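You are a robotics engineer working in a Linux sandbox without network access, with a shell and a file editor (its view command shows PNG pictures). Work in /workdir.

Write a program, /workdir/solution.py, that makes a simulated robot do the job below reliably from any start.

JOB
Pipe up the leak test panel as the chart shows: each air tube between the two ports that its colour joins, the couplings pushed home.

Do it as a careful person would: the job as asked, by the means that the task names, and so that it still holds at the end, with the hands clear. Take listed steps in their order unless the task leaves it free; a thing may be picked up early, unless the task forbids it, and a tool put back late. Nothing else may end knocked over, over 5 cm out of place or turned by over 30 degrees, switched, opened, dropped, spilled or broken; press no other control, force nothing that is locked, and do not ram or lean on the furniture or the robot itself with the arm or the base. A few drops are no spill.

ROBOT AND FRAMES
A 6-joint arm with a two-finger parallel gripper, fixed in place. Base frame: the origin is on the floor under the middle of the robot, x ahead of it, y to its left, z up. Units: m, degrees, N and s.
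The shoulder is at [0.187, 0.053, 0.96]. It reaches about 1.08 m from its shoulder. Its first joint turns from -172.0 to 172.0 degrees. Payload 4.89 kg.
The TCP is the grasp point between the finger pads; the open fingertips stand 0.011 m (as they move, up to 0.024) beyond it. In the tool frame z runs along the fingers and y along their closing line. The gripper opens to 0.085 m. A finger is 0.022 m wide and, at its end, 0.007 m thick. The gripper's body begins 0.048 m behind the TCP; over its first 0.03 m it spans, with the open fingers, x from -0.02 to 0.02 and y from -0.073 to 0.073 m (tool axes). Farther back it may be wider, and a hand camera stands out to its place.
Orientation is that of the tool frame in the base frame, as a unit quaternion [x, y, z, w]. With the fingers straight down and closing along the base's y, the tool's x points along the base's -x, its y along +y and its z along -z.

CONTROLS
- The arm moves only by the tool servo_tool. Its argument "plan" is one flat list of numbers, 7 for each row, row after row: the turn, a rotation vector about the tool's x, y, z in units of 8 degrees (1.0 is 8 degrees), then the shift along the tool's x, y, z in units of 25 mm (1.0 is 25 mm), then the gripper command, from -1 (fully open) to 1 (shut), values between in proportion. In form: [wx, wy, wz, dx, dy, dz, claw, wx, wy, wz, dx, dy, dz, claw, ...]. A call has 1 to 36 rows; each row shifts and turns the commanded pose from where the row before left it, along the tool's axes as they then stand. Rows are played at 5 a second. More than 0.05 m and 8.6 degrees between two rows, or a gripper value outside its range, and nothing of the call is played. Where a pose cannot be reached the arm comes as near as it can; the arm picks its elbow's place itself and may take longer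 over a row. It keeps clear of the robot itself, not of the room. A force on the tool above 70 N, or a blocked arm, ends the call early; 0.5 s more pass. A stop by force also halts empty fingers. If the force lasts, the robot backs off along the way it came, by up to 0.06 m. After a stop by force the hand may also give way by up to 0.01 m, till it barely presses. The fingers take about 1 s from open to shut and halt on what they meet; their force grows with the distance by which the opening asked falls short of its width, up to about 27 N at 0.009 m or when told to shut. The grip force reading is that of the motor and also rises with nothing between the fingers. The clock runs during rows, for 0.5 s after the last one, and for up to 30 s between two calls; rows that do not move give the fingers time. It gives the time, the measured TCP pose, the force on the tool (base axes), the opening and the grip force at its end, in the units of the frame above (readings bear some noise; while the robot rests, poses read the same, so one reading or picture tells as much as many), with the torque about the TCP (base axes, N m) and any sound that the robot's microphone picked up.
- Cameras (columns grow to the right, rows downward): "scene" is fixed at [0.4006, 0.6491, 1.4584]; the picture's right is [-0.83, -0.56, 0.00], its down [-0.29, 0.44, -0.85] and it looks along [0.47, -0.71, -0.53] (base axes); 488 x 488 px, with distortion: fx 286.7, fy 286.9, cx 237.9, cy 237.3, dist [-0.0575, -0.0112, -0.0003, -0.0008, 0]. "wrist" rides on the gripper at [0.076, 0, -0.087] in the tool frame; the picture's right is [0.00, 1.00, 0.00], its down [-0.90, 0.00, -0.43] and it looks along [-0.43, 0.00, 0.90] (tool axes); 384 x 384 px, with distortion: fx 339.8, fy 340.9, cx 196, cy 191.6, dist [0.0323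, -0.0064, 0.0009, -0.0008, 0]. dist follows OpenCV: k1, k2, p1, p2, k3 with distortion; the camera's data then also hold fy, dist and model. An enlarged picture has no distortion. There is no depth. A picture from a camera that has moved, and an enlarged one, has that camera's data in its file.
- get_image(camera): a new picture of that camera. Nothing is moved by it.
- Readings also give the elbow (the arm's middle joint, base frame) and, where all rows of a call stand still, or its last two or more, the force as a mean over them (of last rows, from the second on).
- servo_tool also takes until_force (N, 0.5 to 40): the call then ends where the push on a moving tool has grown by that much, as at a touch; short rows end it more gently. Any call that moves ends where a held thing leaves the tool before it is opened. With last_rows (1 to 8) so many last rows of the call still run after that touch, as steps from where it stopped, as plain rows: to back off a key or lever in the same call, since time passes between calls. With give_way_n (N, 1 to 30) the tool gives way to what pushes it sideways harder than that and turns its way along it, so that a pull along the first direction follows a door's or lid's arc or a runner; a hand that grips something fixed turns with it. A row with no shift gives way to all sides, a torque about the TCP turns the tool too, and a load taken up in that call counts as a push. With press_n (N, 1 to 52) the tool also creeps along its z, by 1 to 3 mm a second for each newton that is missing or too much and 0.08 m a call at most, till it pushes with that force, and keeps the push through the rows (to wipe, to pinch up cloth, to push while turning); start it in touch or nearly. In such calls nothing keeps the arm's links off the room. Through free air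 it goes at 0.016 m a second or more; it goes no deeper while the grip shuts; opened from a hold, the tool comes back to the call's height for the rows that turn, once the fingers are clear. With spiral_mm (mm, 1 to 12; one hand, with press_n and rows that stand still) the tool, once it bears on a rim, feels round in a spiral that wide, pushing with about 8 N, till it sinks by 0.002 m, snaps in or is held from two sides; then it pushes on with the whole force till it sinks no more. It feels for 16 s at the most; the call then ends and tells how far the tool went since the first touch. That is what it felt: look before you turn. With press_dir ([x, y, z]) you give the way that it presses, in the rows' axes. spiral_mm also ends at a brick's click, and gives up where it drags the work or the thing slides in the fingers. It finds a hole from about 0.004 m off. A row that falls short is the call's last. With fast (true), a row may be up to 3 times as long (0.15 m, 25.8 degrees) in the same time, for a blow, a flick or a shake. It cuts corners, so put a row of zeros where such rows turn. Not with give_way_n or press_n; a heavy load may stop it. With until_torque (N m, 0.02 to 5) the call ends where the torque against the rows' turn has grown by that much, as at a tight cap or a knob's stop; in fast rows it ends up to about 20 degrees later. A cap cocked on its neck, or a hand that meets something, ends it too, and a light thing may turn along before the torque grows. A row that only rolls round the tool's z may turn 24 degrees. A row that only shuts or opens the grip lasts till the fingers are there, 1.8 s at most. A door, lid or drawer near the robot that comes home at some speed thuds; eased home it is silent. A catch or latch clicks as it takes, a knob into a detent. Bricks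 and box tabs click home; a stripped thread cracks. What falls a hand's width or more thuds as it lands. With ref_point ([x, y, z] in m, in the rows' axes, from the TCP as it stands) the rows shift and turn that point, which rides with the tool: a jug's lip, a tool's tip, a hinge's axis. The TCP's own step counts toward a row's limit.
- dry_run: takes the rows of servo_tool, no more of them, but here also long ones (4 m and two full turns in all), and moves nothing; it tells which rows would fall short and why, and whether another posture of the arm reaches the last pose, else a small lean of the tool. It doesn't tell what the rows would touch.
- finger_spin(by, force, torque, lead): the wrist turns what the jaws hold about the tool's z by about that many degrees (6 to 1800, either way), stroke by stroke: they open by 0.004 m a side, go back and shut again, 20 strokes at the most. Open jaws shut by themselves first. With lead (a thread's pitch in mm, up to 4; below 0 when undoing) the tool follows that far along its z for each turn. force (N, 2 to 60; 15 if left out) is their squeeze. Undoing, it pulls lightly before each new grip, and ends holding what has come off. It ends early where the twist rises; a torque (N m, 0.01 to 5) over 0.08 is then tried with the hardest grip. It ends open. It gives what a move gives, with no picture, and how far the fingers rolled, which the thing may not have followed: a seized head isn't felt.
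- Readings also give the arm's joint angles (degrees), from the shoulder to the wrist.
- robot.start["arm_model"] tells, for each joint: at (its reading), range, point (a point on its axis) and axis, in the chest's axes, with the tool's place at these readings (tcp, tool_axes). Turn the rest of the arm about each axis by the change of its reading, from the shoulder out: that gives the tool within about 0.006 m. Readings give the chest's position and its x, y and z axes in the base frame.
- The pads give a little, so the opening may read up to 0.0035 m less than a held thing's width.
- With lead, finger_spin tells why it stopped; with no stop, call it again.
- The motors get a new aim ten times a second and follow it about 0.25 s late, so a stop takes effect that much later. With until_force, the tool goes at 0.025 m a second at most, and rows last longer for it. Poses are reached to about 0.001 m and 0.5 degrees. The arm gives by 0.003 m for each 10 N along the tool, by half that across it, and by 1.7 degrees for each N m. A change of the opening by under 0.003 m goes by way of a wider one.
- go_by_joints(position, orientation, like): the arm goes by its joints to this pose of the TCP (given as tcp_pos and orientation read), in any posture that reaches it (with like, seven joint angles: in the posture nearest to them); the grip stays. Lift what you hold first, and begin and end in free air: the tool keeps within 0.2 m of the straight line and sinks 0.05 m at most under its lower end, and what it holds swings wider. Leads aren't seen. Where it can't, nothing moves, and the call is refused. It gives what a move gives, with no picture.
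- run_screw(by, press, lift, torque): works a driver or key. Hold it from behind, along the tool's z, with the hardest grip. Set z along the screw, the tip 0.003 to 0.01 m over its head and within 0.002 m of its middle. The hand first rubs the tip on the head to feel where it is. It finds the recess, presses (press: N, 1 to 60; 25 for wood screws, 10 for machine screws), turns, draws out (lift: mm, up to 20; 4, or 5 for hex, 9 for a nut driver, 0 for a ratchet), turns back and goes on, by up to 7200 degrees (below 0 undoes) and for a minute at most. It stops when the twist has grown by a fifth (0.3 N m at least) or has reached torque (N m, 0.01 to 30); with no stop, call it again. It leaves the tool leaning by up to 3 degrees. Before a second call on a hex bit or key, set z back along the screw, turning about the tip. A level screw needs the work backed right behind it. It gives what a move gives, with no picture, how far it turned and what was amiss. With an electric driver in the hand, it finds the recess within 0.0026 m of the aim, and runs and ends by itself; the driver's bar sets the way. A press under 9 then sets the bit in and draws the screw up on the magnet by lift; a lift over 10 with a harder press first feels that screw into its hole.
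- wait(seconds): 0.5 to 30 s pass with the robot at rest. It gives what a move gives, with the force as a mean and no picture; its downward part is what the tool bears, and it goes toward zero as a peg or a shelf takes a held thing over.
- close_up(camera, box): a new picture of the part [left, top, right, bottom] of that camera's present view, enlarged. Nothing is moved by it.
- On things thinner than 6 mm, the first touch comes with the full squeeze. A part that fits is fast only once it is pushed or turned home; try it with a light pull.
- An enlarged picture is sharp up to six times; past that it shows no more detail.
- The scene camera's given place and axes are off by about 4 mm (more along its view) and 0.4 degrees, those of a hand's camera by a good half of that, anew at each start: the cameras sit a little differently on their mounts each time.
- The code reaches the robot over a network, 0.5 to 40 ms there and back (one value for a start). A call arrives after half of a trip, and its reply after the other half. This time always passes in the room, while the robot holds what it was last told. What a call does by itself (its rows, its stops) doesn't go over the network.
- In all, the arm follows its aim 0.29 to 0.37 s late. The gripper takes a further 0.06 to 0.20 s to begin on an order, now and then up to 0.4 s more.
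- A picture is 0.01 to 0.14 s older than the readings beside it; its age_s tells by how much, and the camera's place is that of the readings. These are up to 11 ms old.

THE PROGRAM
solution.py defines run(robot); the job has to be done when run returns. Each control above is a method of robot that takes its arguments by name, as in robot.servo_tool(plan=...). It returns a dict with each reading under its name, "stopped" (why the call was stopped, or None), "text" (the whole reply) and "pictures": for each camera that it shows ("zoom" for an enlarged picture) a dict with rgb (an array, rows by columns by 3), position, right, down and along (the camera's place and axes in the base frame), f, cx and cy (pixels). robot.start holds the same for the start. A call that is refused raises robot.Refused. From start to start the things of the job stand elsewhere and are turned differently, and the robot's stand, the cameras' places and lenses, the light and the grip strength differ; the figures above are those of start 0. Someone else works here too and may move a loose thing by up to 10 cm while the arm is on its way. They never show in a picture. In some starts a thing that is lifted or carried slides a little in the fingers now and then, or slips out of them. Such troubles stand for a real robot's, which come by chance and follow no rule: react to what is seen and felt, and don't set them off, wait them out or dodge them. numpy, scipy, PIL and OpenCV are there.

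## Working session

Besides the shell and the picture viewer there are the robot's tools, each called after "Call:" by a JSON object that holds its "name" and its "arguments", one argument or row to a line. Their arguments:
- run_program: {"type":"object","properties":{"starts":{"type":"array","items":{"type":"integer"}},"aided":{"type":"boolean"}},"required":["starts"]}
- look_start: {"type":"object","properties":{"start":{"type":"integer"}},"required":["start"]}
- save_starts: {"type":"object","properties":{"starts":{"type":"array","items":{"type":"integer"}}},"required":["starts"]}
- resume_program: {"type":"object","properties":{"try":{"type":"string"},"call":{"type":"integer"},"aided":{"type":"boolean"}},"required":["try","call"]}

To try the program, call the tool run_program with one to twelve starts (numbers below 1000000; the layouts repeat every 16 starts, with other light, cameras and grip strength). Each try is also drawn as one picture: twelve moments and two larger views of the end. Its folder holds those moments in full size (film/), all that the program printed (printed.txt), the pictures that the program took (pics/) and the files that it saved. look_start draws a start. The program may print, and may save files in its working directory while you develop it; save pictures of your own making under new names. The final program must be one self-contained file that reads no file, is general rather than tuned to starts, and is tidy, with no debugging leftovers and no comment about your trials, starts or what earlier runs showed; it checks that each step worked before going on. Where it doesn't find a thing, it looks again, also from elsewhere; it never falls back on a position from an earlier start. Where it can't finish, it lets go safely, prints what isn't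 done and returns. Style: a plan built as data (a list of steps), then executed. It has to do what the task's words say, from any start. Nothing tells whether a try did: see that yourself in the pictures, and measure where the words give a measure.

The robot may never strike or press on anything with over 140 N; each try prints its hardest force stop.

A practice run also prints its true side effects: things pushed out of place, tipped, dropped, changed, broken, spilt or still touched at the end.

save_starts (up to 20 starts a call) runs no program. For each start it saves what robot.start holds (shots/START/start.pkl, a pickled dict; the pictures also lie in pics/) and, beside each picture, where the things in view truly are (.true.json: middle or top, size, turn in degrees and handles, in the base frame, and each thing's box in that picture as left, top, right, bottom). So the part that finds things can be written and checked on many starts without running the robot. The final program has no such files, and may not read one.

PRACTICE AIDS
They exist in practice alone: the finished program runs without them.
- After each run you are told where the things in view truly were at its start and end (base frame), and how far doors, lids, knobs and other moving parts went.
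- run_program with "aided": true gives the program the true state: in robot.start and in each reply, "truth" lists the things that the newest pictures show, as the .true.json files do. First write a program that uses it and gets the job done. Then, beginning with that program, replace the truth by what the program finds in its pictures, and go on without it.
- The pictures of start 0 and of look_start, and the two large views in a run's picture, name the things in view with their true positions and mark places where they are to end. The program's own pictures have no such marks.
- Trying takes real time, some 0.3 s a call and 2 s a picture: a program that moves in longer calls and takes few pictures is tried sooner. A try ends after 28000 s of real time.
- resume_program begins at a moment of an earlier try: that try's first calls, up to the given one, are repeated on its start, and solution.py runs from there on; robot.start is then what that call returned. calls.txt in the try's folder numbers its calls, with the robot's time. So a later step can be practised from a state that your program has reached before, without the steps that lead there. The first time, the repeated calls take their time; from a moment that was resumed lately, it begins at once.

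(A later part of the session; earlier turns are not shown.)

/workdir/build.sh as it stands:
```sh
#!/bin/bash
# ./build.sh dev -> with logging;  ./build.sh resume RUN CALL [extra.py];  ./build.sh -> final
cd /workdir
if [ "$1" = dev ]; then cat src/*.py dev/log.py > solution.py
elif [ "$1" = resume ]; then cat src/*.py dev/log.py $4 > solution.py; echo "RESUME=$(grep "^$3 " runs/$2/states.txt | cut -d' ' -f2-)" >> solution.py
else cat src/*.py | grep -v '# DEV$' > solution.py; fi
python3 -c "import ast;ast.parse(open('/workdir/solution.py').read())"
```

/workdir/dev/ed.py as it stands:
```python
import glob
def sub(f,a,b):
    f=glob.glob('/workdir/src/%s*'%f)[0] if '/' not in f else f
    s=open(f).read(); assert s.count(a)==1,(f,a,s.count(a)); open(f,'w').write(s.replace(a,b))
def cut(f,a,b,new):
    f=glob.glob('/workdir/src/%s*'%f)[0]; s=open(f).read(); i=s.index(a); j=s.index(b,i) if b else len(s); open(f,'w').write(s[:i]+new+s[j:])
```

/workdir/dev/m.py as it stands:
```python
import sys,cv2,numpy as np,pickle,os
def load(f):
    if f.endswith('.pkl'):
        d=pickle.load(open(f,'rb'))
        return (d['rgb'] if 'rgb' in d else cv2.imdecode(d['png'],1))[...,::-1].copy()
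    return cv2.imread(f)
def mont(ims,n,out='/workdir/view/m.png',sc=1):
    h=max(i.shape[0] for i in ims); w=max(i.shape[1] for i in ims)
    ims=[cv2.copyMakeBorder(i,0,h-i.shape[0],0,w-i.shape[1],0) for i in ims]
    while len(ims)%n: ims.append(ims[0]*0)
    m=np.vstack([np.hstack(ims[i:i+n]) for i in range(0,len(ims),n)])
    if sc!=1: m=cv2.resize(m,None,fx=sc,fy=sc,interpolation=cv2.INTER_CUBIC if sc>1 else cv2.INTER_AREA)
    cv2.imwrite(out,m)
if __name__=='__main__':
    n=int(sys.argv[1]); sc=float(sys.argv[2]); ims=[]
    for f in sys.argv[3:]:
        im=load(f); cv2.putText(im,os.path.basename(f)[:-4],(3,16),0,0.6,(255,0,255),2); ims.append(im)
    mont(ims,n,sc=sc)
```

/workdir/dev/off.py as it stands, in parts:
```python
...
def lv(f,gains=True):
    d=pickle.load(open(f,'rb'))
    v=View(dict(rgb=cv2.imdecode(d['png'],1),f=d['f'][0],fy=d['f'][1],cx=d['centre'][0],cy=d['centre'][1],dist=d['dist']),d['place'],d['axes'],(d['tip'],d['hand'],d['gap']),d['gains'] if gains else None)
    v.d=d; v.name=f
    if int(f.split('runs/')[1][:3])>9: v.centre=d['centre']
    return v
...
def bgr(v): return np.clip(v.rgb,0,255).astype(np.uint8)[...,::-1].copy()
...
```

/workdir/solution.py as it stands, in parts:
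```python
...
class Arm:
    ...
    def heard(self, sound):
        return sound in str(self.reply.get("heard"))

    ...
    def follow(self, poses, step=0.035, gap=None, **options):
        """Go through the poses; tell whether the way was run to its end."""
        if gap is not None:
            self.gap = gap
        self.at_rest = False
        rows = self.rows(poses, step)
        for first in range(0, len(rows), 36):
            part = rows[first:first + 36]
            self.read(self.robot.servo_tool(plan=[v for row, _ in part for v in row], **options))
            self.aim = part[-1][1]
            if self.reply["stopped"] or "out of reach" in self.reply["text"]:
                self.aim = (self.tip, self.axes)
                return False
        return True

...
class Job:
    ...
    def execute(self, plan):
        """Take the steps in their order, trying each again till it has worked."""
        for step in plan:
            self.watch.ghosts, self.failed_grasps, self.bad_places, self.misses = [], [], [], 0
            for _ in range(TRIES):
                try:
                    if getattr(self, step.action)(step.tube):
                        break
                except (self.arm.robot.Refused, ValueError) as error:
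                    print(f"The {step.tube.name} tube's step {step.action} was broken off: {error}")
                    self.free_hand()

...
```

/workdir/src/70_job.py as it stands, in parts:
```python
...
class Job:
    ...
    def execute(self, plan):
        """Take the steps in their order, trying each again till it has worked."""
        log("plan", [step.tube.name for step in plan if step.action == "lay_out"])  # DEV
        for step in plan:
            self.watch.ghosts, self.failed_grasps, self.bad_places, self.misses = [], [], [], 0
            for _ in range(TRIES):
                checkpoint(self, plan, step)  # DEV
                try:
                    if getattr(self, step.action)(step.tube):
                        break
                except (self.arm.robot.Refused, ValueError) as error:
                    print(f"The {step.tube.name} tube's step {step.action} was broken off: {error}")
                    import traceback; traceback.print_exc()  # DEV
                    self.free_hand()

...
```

View /workdir/view/a.png

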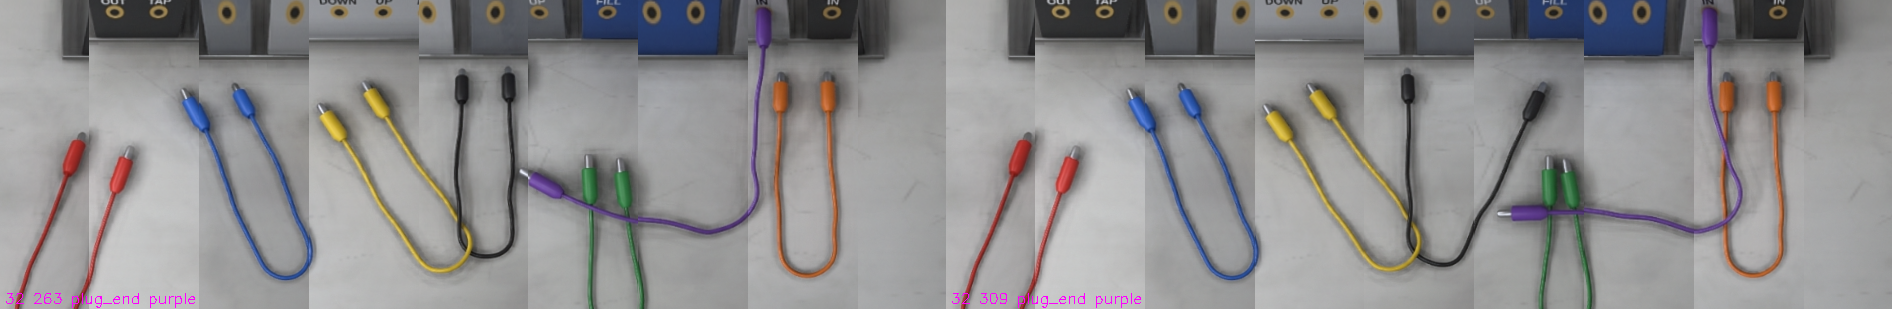

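View /workdir/view/m.png

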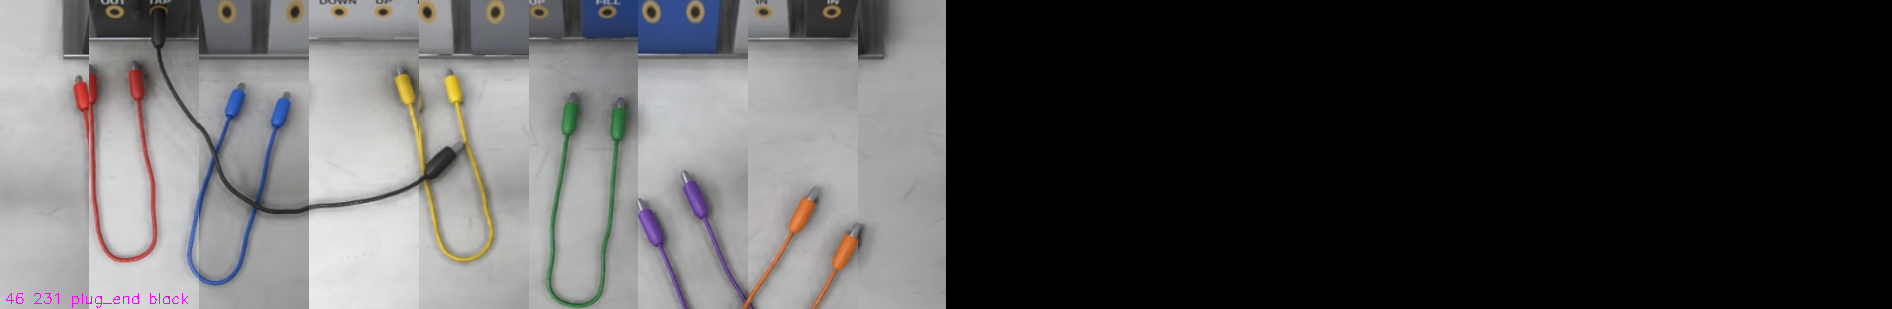

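```bash
cd /workdir/dev; python3 - <<'E'
from ed import *
sub('70','except (self.arm.robot.Refused, ValueError) as error:','except Exception as error:')
E
cd ..; grep -n "CP 263" -A22 runs/016_start32/log.txt | cut -c1-200; ./build.sh resume 016_start32 309
```

```text
36:CP 263 plug_end purple v65
37-port -0.202
38-seen [-159.4  -67.6    8.5] 61 -6  G(c6.1 p20 off-2 sl61 gap3/26 )
39-hover 1.0 [-0.1  0.1 -0.1]
40-down [-0.4  0.2 -0. ] False
41-slide [-0.2  1.   0.7] False
42-gap 0.0
43-CP 309 plug_end purple v75
44-port -0.202
45-seen [-183.  -100.3    9.3] 90 -7  G(c11.2 p-20 off15 sl0 gap26/26 RELOC)
46-take [-183. -174.    3.] (array([-187.3, -182.2,    0.6]), np.float64(0.7), array([ inf, 88.1]))
47-hover 0.6 [232]
48-down [ 0.5 -0.5 -0.5] False
49-gap 0.0027
```

Call:
{"name": "resume_program", "arguments": {
  "try": "016_start32",
  "call": 309
}}

```text
start 32: the program ran to its end; ended at 2258 s after 1229 calls; force stops 0; side effects: none; picture: runs/017_start32/film.png
truly, at the start (base frame, m): blue air tube middle [0.606, 0.112, 0.743]; blue coupling middle [0.694, 0.173, 0.747], turned -68.0 degrees; blue coupling middle [0.711, 0.13, 0.747], turned -68.0 degrees; black air tube middle [0.627, -0.091, 0.744]; black coupling middle [0.73, -0.069, 0.747], turned -90.0 degrees; black coupling middle [0.733, -0.115, 0.747], turned -90.0 degrees; red air tube middle [0.542, 0.295, 0.743]; red coupling middle [0.648, 0.282, 0.747], turned -110.0 degrees; red coupling middle [0.632, 0.238, 0.747], turned -110.0 degrees; green air tube middle [0.524, -0.207, 0.745]; green coupling middle [0.625, -0.171, 0.747], turned -80.0 degrees; green coupling middle [0.63, -0.217, 0.747], turned -83.0 degrees; yellow air tube middle [0.603,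 -0.025, 0.745]; yellow coupling middle [0.678, 0.05, 0.747], turned -57.0 degrees; yellow coupling middle [0.703, 0.009, 0.747], turned -61.0 degrees; orange air tube middle [0.608, -0.382, 0.743]
truly, at the end (base frame, m): blue air tube middle [0.67, 0.166, 0.767]; blue coupling middle [0.765, 0.246, 0.786], turned -90.0 degrees; blue coupling middle [0.765, 0.082, 0.786], turned -89.0 degrees; black air tube middle [0.664, 0.174, 0.764]; black coupling middle [0.765, 0.206, 0.786], turned -91.0 degrees; black coupling middle [0.765, 0.144, 0.786], turned -90.0 degrees; red air tube middle [0.668, -0.033, 0.768]; green air tube middle [0.668, -0.069, 0.764]; yellow air tube middle [0.671, -0.119, 0.769]; orange air tube middle [0.67, -0.323, 0.769]; purple air tube middle [0.665, -0.314, 0.765]
open []
```

```bash
cd /workdir; python3 dev/s.py '017_*' | cut -c1-260; ./build.sh resume 016_start46 231
```

```text
== 017_start32
0 plug_end purple v0 port -0.202 at<-183,-100,10> 90 -7 Gc11.1 p-20 off15 sl0 gap26/26 RELOC take <-186,-180,9> <-187,-182,1>, 0.1, <294,87> hov0.56 dn<0,-1,0> F g028 shift 240 <-183,-285,29> F
   ok pur/sl-12 |BLA<-100,345,0>196 bla bla |GRE<-100,-49,0>196
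366 plug_end green v82 port 0.082 at<-107,-1,8> 4 -2 Gc3.9 p20 off0 sl0 gap20/20 hov0.92 dn<1,1,1> F g14 hold 0.42 <0,0,0> -1.4 enter<-1,0,-1> F push<5,0,1> snap T pull-0.0 T seated green 1 0.93 0.9 <-1,0,0> press Gc0.0 p20 off0 sl0 gap26/26 dn<0,-1,1> F g14 p
   ok gre |ORA<-115,-334,0>212 ora/sl-22 ora |YEL<-130,-100,0>202 yel yel/sl-12 |RED<-130,111,-45>203 red red |BLU<-115,199,0>199 blu blu
1140 inspect purple v242 seated purple 1 0.93 0.87 <-1,0,0> seated purple 1 0.92 0.88 <-2,0,0> press Gc2.9 p20 off0 sl0 gap20/20 dn<-2,1,0> F g14 push<-1,-1,0> None T seated purple 1 0.92 0.88 <-1,0,0>
1192 inspect blue v254 seated blue 1 0.9 0.8 <-1,0,0> seated blue 1 0.92 0.82 <-1,0,0> press Gc0.0 p20 off0 sl0 gap26/26 dn<0,0,-1> F g137 push<-1,0,0> None T seated blue 1 0.89 0.81 <-1,0,0>
   seated n=21 min fit 0.72 shape 0.78 dx -1.6
```

Call:
{"name": "resume_program", "arguments": {
  "try": "016_start46",
  "call": 231
}}

```text
start 46: the program ran to its end; ended at 2239 s after 1304 calls; force stops 0; side effects: none; picture: runs/018_start46/film.png
truly, at the start (base frame, m): blue air tube middle [0.754, 0.092, 0.743]; blue coupling middle [0.86, 0.086, 0.747], turned -105.0 degrees; blue coupling middle [0.848, 0.042, 0.747], turned -105.0 degrees; black air tube middle [0.711, -0.122, 0.743]; black coupling middle [0.812, -0.114, 0.747], turned -98.0 degrees; black coupling middle [0.817, -0.146, 0.747], turned -94.0 degrees; red air tube middle [0.769, 0.19, 0.743]; red coupling middle [0.87, 0.223, 0.747], turned -84.0 degrees; red coupling middle [0.875, 0.177, 0.747], turned -84.0 degrees; green air tube middle [0.731, -0.228, 0.743]; yellow air tube middle [0.775, -0.111, 0.746]; yellow coupling middle [0.869, -0.062, 0.747], turned -77.0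 degrees; yellow coupling middle [0.881, -0.107, 0.747], turned -74.0 degrees; orange air tube middle [0.639, -0.397, 0.744]; orange coupling middle [0.745, -0.431, 0.747], turned -119.0 degrees; orange coupling middle [0.712, -0.47, 0.747], turned -117.0 degrees
truly, at the end (base frame, m): blue air tube middle [0.821, 0.114, 0.765]; blue coupling middle [0.915, 0.196, 0.786], turned -90.0 degrees; blue coupling middle [0.915, 0.032, 0.785], turned -89.0 degrees; black air tube middle [0.845, 0.163, 0.789]; black coupling middle [0.915, 0.094, 0.786], turned 90.0 degrees; black coupling middle [0.915, 0.156, 0.786], turned 90.0 degrees; red air tube middle [0.819, -0.081, 0.765]; red coupling middle [0.915, -0.008, 0.786], turned -90.0 degrees; green air tube middle [0.818, -0.12, 0.763]; green coupling middle [0.915, -0.048, 0.785], turned -90.0 degrees; yellow air tube middle [0.821, -0.17, 0.764]; orange air tube middle [0.82, -0.376, 0.77]; purple air tube middle [0.815, -0.368, 0.765]
open []
```

```bash
cd /workdir; python3 dev/s.py '018_*' | cut -c1-300; cat dev/verify.py; cd dev; python3 verify.py '01[678]_*'
```

```text
== 018_start46
0 plug_end black v0 port 0.224 at<-140,32,7> -44 -1 Gc8.7 p20 off-2 sl62 gap3/26 take <-174,108,6> <-174,108,1>, 0.0, <295,88> hov0.6 dn<-1,0,-1> F g027 shift 242 <-173,184,29> F
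   ok bla/sl-12 |YEL
154 plug_end yellow v38 port -0.122 at<-53,19,7> 11 -1 Gc0.0 p20 off0 sl0 gap26/26 hov0.92 dn<0,-1,0> F g14 !stop 176 stopped in row 8: the held thing left the tool; the commanded pose is now the measured one !heard 176 thud carry stopped <1,1,0>
   ok yel yel |GRE<-130,71,0>196 gre gre |RED<-130,96,-60>200 red/sl24 red |BLU<-115,199,0>200 blu blu |PUR<-130,-173,30>233 pur/sl24 pur pur |ORA<-130,-199,15>199 ora
1135 plug_end orange v231 port -0.162 at<-151,-158,7> 67 -2 Gc4.2 p20 off-2 sl34 gap26/26 hov0.93 dn<0,-1,0> F slide <0,0,-1> F g137 !stop 1180 stopped in row 18: the held thing left the tool; the commanded pose is now the measured one lift stopped <0,1,-1>
   ok ora/sl24
1267 inspect blue v261 seated blue 1 0.87 0.78 <-1,0,0> seated blue 1 0.89 0.81 <-1,0,0> press Gc0.0 p20 off0 sl0 gap26/26 dn<-1,-2,1> F g142 push<-1,0,0> None T seated blue 1 0.92 0.81 <-1,0,0>
   seated n=19 min fit 0.67 shape 0.73 dx -1.4
# top-view crops of the last picture of each port taken by the program itself (works for the final build too)
import sys,glob,json,cv2,numpy as np
from m import mont
PY=np.array([.326,.286,.224,.162,.122,.082,.042,-.02,-.06,-.122,-.162,-.202,-.264,-.326])
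rows=[]
for d in sorted(x for a in sys.argv[1:] for x in glob.glob('/workdir/runs/%s/pics'%a)):
    F=sorted(glob.glob(d+'/*zoom*.png'),key=lambda f:int(f.split('/')[-1].split('_')[0]))[-50:]
    C=[{k:np.array(v) for k,v in json.load(open(f[:-4]+'.json')).items()} for f in F]
    ref=max(C[-14:],key=lambda c:sum(c['along']@o['along']>0.9995 for o in C[-14:]))
    on=[c for c in C[-20:] if c['along']@ref['along']>0.9995]
    Y=np.mean([c['right'] for c in on],0)*(1,1,0); Y/=np.linalg.norm(Y); X=np.cross(Y,(0,0,1))
    T=np.array([c['position']+0.25*c['along'] for c in on]); ys=T@Y
    y0=max((ys[:,None]-PY).ravel(),key=lambda o:np.sum(np.exp(-(np.abs(ys[:,None]-o-PY).min(1)/0.003)**2)))
    O=X*(np.median(T@X)+0.045)+Y*y0+(0,0,np.median(T[:,2]))
    ims=[]
    for p in PY:
        y,x=np.meshgrid(p+np.linspace(0.018,-0.018,84),np.linspace(0.012,-0.04,120))
        P=O+x[...,None]*X+y[...,None]*Y; im=np.zeros((120,84,3),np.uint8)
        for f,c in list(zip(F,C))[::-1]:
            q=(P-c['position'])@np.column_stack([c['right'],c['down'],c['along']]); uv=q[...,:2]/q[...,2:]*c['f']+(c['cx'],c['cy'])
            if abs(c['f']-ref['f'])<5 and 25<uv[60,42].min() and uv[60,42].max()<350 and c['along']@ref['along']>0.98:
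                im=cv2.remap(cv2.imread(f),uv.astype(np.float32),None,cv2.INTER_LINEAR); break
        else:
            for f,c in list(zip(F,C))[::-1]:
                q=(P-c['position'])@np.column_stack([c['right'],c['down'],c['along']]); uv=q[...,:2]/q[...,2:]*c['f']+(c['cx'],c['cy'])
                if abs(c['f']-ref['f'])<5 and 25<uv[60,42].min() and uv[60,42].max()<350:
                    im=cv2.remap(cv2.imread(f),uv.astype(np.float32),None,cv2.INTER_LINEAR); break
        ims.append(im)
    ims.append(ims[0]*0); cv2.putText(ims[-1],d.split('/')[3][9:],(2,60),0,0.8,(255,255,255),2)
    rows.append(np.hstack(ims))
mont(rows,1)
```

View /workdir/view/m.png

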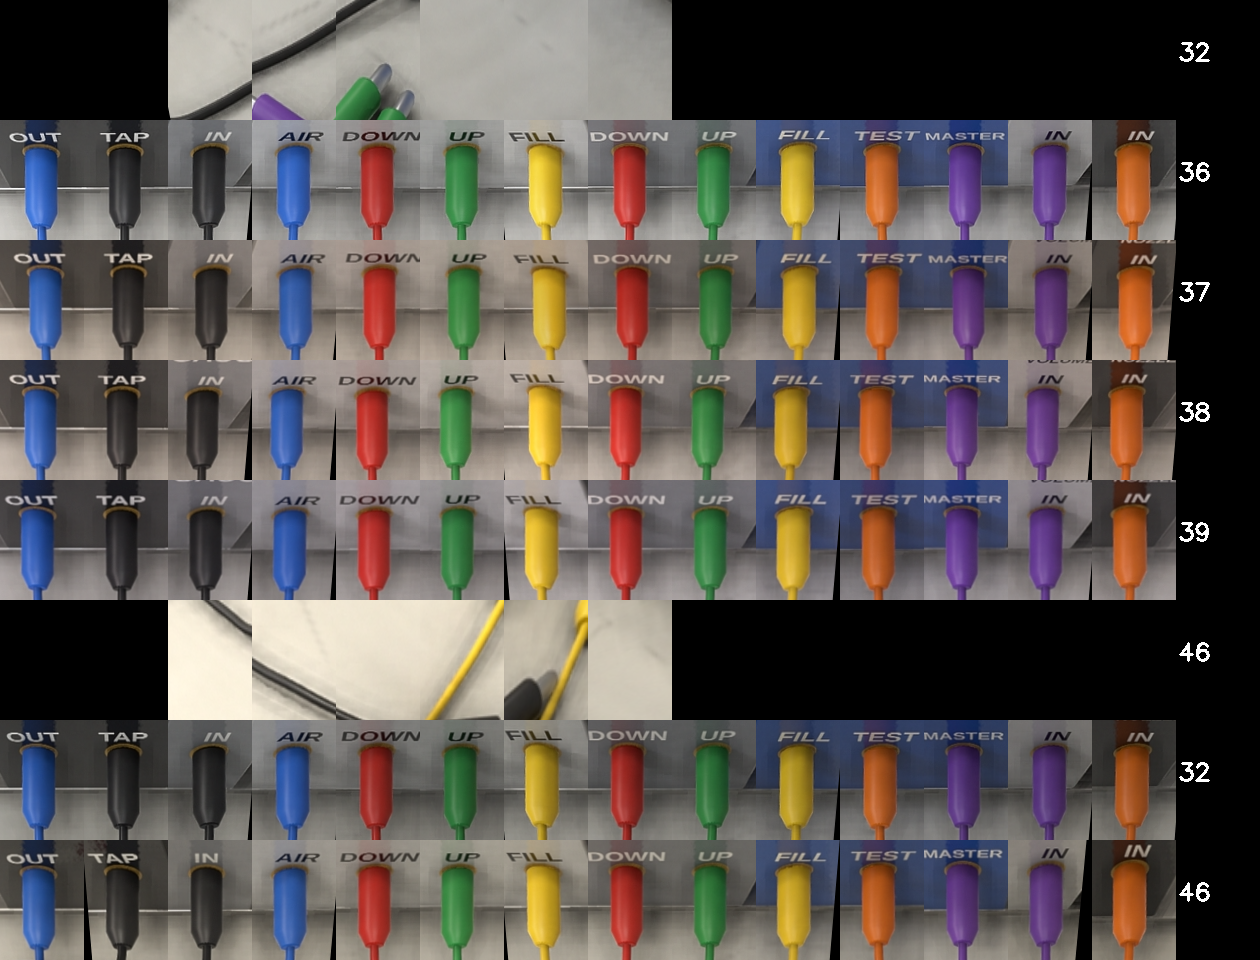

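View /workdir/runs/018_start46/film.png

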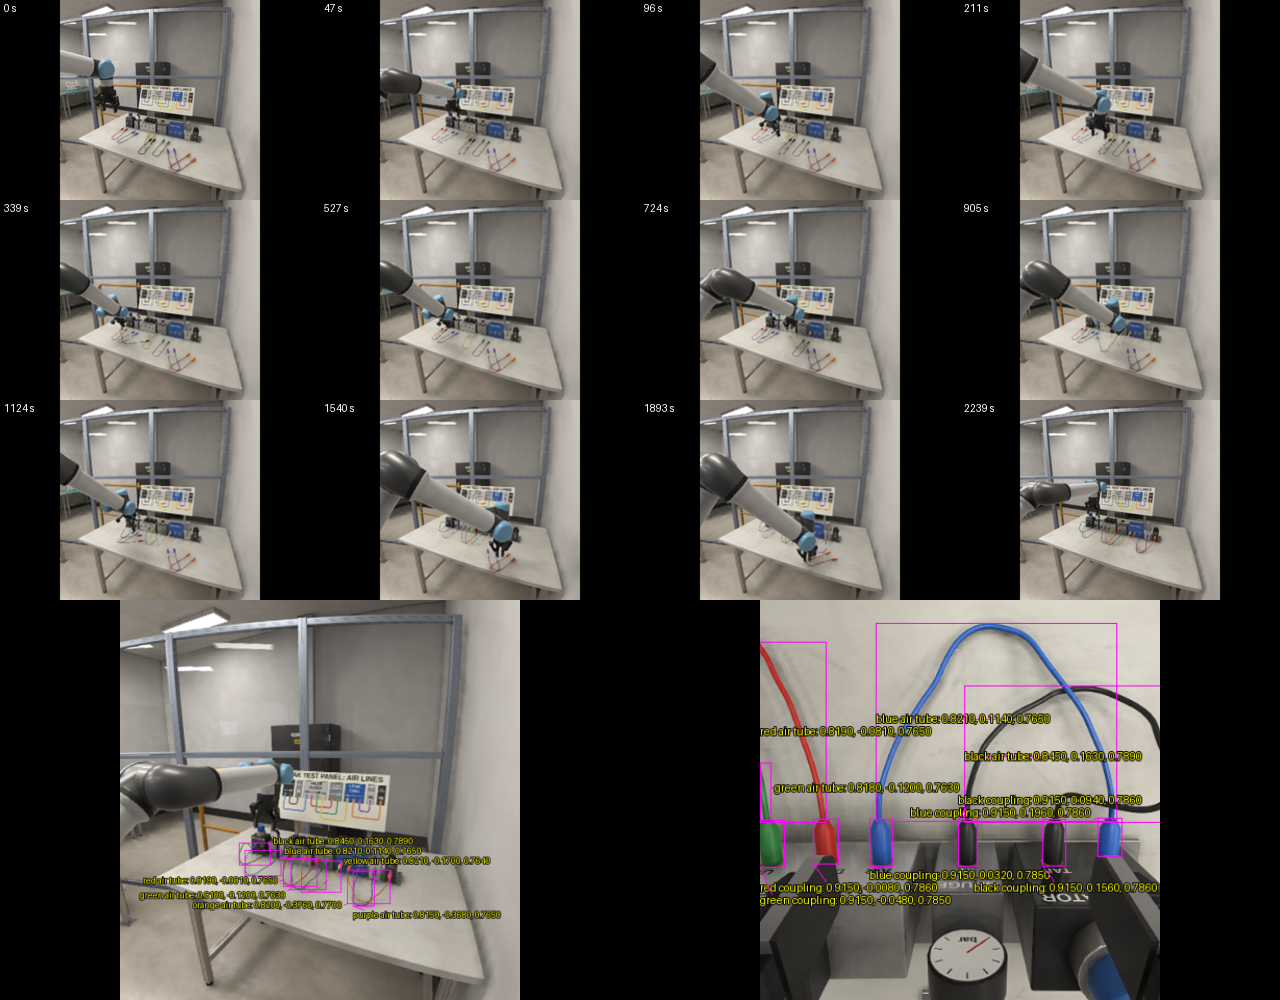

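```bash
cd /workdir; ls runs/018_start46/film runs/018_start46 | head -40; cd dev; python3 top.py 018_start46:0,154,1135 ; cat top.py; grep -n "CP" ../runs/018_start46/log.txt | head -40
```

```text
runs/018_start46:
calls.txt
film
film.png
log.txt
pics
printed.txt
solution.py
states.txt
v001_overview.pkl
v002_overview.pkl
v003_overview.pkl
v004_overview.pkl
v005_overview.pkl
v006_overview.pkl
v007_overview.pkl
v008_overview.pkl
v009_overview.pkl
v010_overview.pkl
v011_overview.pkl
v012_close_views.pkl
v013_close_views.pkl
v014_close_views.pkl
v015_close_views.pkl
v016_close_views.pkl
v017_close_views.pkl
v018_view_from_hover.pkl
v019_overview.pkl
v020_overview.pkl
v021_overview.pkl
v022_overview.pkl
v023_overview.pkl
v024_overview.pkl
v025_overview.pkl
v026_overview.pkl
v027_close_views.pkl
v028_close_views.pkl
v029_close_views.pkl
v030_view_from_hover.pkl
v031_check_hold.pkl
# top.py RUN:cp1,cp2@y ...  -> orthophoto at the overview that follows these checkpoints (call numbers; 'a-b' ranges), centred on y
from off import *
import re
def top(run,upto,yc,half,label,sc=1100):
    F=[f for f in sorted(glob.glob('/workdir/runs/%s/v*_overview.pkl'%run)) if int(os.path.basename(f)[1:4])<=upto]
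    last={}
    for f in F[::-1]:
        d=pickle.load(open(f,'rb'))
        if d['place'][0]>-0.33 or d['axes'][0,2]>0.45:
            if d['axes'][0,2]>0.15: last.setdefault(round(d['place'][1]*10),f)
        if len(last)==11: break
    y,x=np.meshgrid(np.arange(yc+half,yc-half,-1/sc),np.arange(0.01,-0.27,-1/sc))
    P=np.dstack([x,y,np.interp(x,(-0.13,-0.03),(0.005,0.046))])
    out=np.zeros((*x.shape,3),np.uint8)
    if half<0.2: last={0:last[round(yc*10)]}
    for i,f in last.items():
        v=lv(f); m=np.abs(y-0.1*i)<=(0.0505 if half>0.2 else 9)
        out[m]=cv2.remap(bgr(v),v.project(P).astype(np.float32),None,cv2.INTER_LINEAR)[m]
    cv2.putText(out,'%s %s'%(run[9:],label),(4,out.shape[0]-6),0,0.5,(255,0,255),1)
    return out
ims=[]
for a in sys.argv[1:]:
    run,r=a.split(':'); r,*y=r.split('@')
    C=[(int(m[1]),m[2],int(m[3])) for m in re.finditer(r'^CP (\d+) (.*) v(\d+)$',open('/workdir/runs/%s/log.txt'%run).read(),re.M)]+[(10**6,'',999)]
    for p in r.split(','):
        lo,hi=(int(q) for q in (p.split('-')*2)[:2])
        ims+=[top(run,C[i+1][2],float(y[0]) if y else 0,0.16 if y else 0.43,'%d %s'%c[:2]) for i,c in enumerate(C) if lo<=c[0]<=hi]
mont(ims,4 if y else 2)
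2:CP 0 plug_end black v0
11:CP 68 plug_end black v18
23:CP 136 lay_out yellow v32
24:CP 154 plug_end yellow v38
33:CP 178 plug_end yellow v42
44:CP 236 plug_end yellow v54
54:CP 285 lay_out green v65
63:CP 353 plug_end green v81
74:CP 391 plug_end green v87
84:CP 442 lay_out red v98
92:CP 509 plug_end red v114
103:CP 546 plug_end red v119
113:CP 600 lay_out blue v130
121:CP 666 plug_end blue v145
132:CP 704 plug_end blue v151
142:CP 752 lay_out purple v161
152:CP 833 plug_end purple v179
163:CP 907 plug_end purple v192
173:CP 943 plug_end purple v197
185:CP 996 lay_out orange v208
195:CP 1102 plug_end orange v226
205:CP 1135 plug_end orange v231
216:CP 1182 plug_end orange v241
227:CP 1236 inspect orange v251
232:CP 1243 inspect purple v253
237:CP 1249 inspect yellow v255
240:CP 1255 inspect green v257
243:CP 1261 inspect red v259
246:CP 1267 inspect blue v261
254:CP 1298 inspect black v267
```

View /workdir/view/m.png

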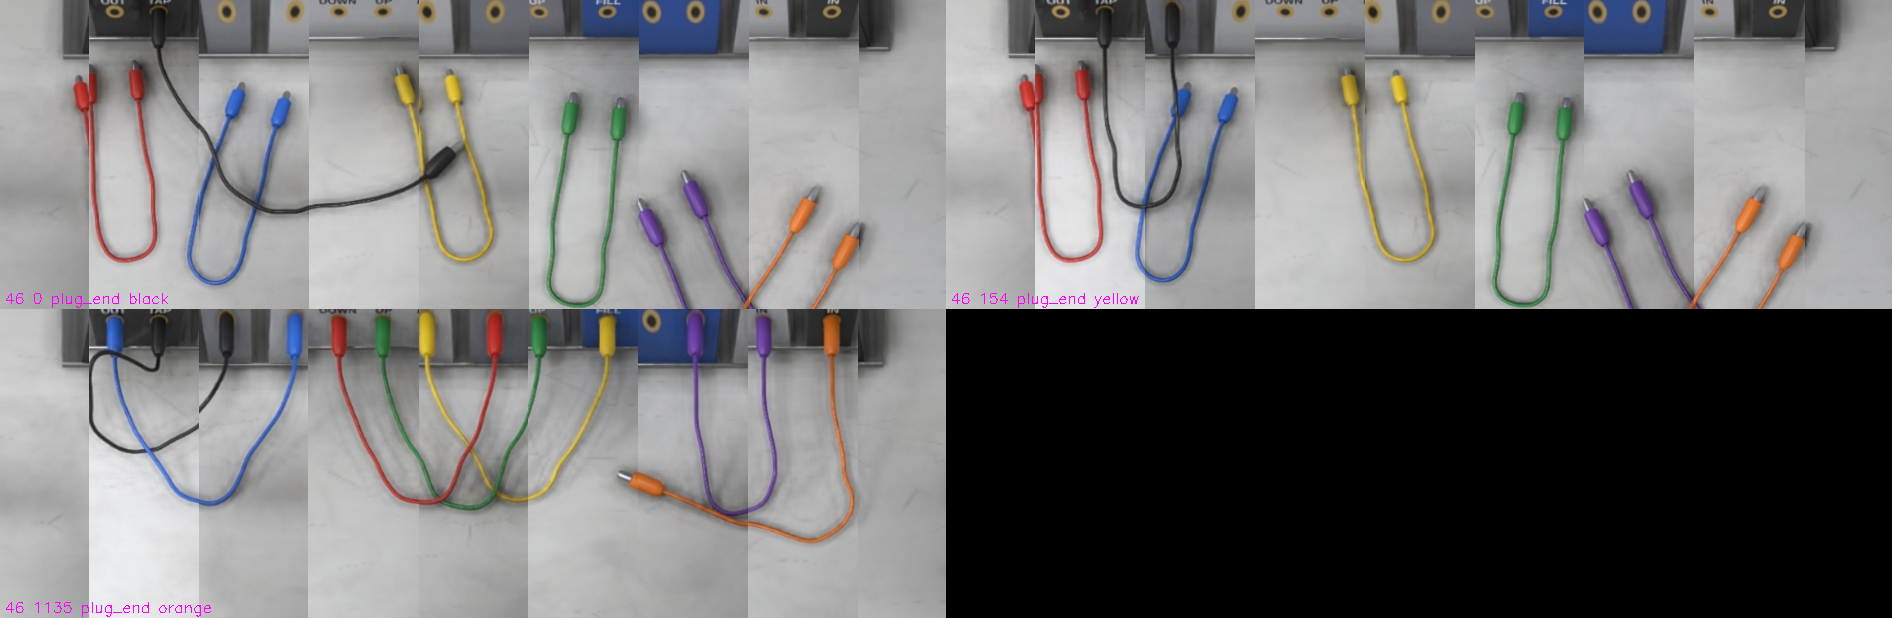

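```bash
cd /workdir/dev; python3 top.py 018_start46:442,509,600,666,704,752@0.3 ; ls ../runs/018_start46/film; python3 - <<'E'
import cv2,glob,numpy as np
from off import *
a=cv2.imread('/workdir/view/m.png')
F=sorted(glob.glob('/workdir/runs/018_start46/v26[2-9]*.pkl'))
ims=[bgr(lv(f)) for f in F]
cv2.imwrite('/workdir/view/a.png',a)
mont(ims,4)
E
```

```text
00_0s.png
01_47s.png
02_96s.png
03_211s.png
04_339s.png
05_527s.png
06_724s.png
07_905s.png
08_1124s.png
09_1540s.png
10_1893s.png
11_2239s.png
```

View /workdir/view/a.png

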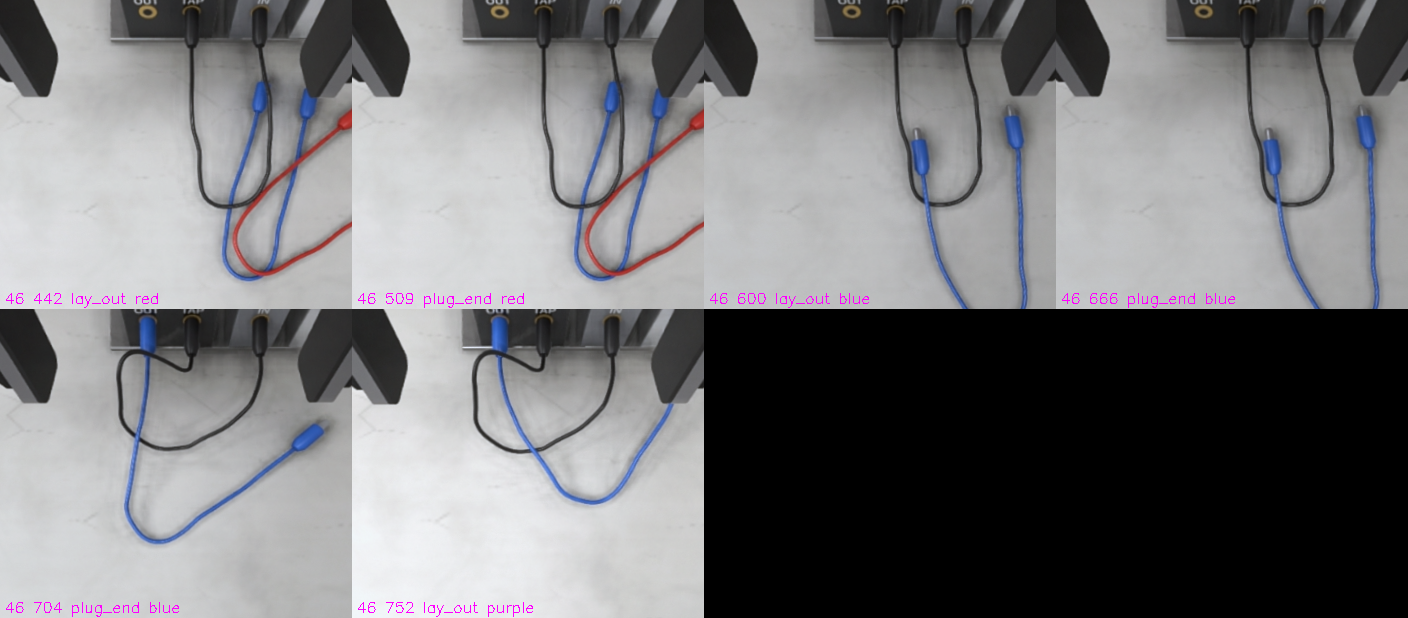

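View /workdir/view/m.png

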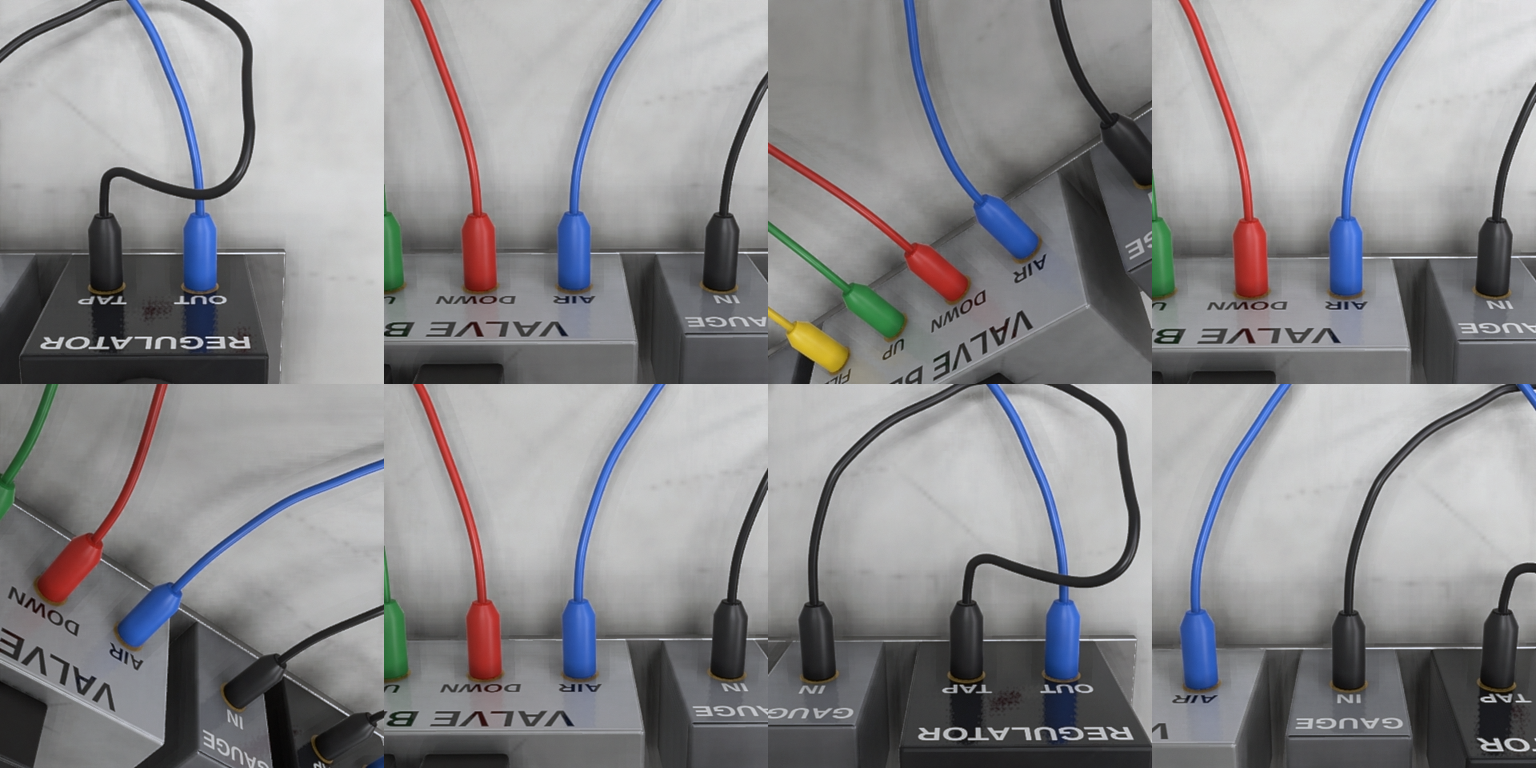

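```bash
cd /workdir; sed -n '405,410p' runs/018_start46/calls.txt | cut -c1-260; grep -c . runs/018_start46/calls.txt; grep -i "left the\|thud" runs/018_start46/calls.txt | cut -c1-250; ./build.sh; python3 dev/sig.py | grep -v place; grep -n "log(\|DEV\|Spy\|RESUME\|traceback" solution.py; awk 'length>120' solution.py; wc -l solution.py; tail -25 solution.py; rm -rf old/src_019; cp -r src old/src_019; nproc; df -h . | tail -1
```

```text
405 597.4 s servo_tool
406 601.9 s servo_tool
407 605.4 s servo_tool
408 606.4 s servo_tool
409 607.6 s servo_tool
410 608.5 s servo_tool
1535
1075 self.fresh.add ['missing tolerance']
['Refused', 'T', 'all', 'any', 'append', 'argmax', 'as_matrix', 'as_rotvec', 'astype', 'close_up', 'copy', 'dry_run', 'get', 'get_image', 'index', 'items', 'join', 'max', 'maximum', 'mean', 'min', 'most_common', 'multiply', 'query', 'query_ball_point', 'ravel', 'reshape', 'servo_tool', 'shape', 'sparse_distance_matrix', 'start', 'sum', 'tocsr', 'values', 'wait', 'x']
1597 solution.py
        way = [(anchor + unit(reach) * min(np.linalg.norm(reach), slack), axes) for reach in reaches]
        self.hand.gently(way)
        self.hand.lay_down()


def run(robot):
    arm = Arm(robot)
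    try:
        chart = read_chart(arm, survey_panel(arm))
    except (Trouble, robot.Refused) as trouble:
        print(f"No tube is plugged in: {trouble}.")
        return
    tubes = [Tube(colour, ports) for colour, ports in chart.items()]
    job = Job(arm, tubes)
    try:
        for _ in range(ROUNDS):
            job.execute(job.make_plan())
            if not any(tube.open_ports for tube in tubes):
                break
    except robot.Refused as refusal:
        print(f"The work was broken off: {refusal}")
    job.free_hand()
    arm.move((-0.25, 0, 0.25), hand_axes(0, 10))
    missing = [f"{len(tube.open_ports)} of the {tube.name} tube" for tube in tubes if tube.open_ports]
    print(f"Couplings that are not home: {', '.join(missing)}." if missing else "All couplings are home.")
2
/dev/vda        252G  4.9G   77G   6% /
```

```bash
cd /workdir/dev; python3 - <<'E'
from ed import *
sub('20','''            self.aim = part[-1][1]
''','''            self.aim = part[-1][1]
            if self.lost_hold or self.heard("thud"):
                print("A part slipped out of the fingers." if self.lost_hold else "A part was heard to fall.")
''')
sub('70','''                    if getattr(self, step.action)(step.tube):
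                        break
''','''                    if getattr(self, step.action)(step.tube):
                        break
                    print(f"The {step.tube.name} tube's step {step.action} is not done yet.")
''')
E
cd ..; ./build.sh; python3 dev/sig.py | grep -v place | head -3; awk 'length>120' solution.py; rm -rf old/src_019; cp -r src old/src_019; cp solution.py old/solution_019.py
```

```text
1077 self.fresh.add ['missing tolerance']
['Refused', 'T', 'all', 'any', 'append', 'argmax', 'as_matrix', 'as_rotvec', 'astype', 'close_up', 'copy', 'dry_run', 'get', 'get_image', 'index', 'items', 'join', 'max', 'maximum', 'mean', 'min', 'most_common', 'multiply', 'query', 'query_ball_point', 'ravel', 'reshape', 'servo_tool', 'shape', 'sparse_distance_matrix', 'start', 'sum', 'tocsr', 'values', 'wait', 'x']
```

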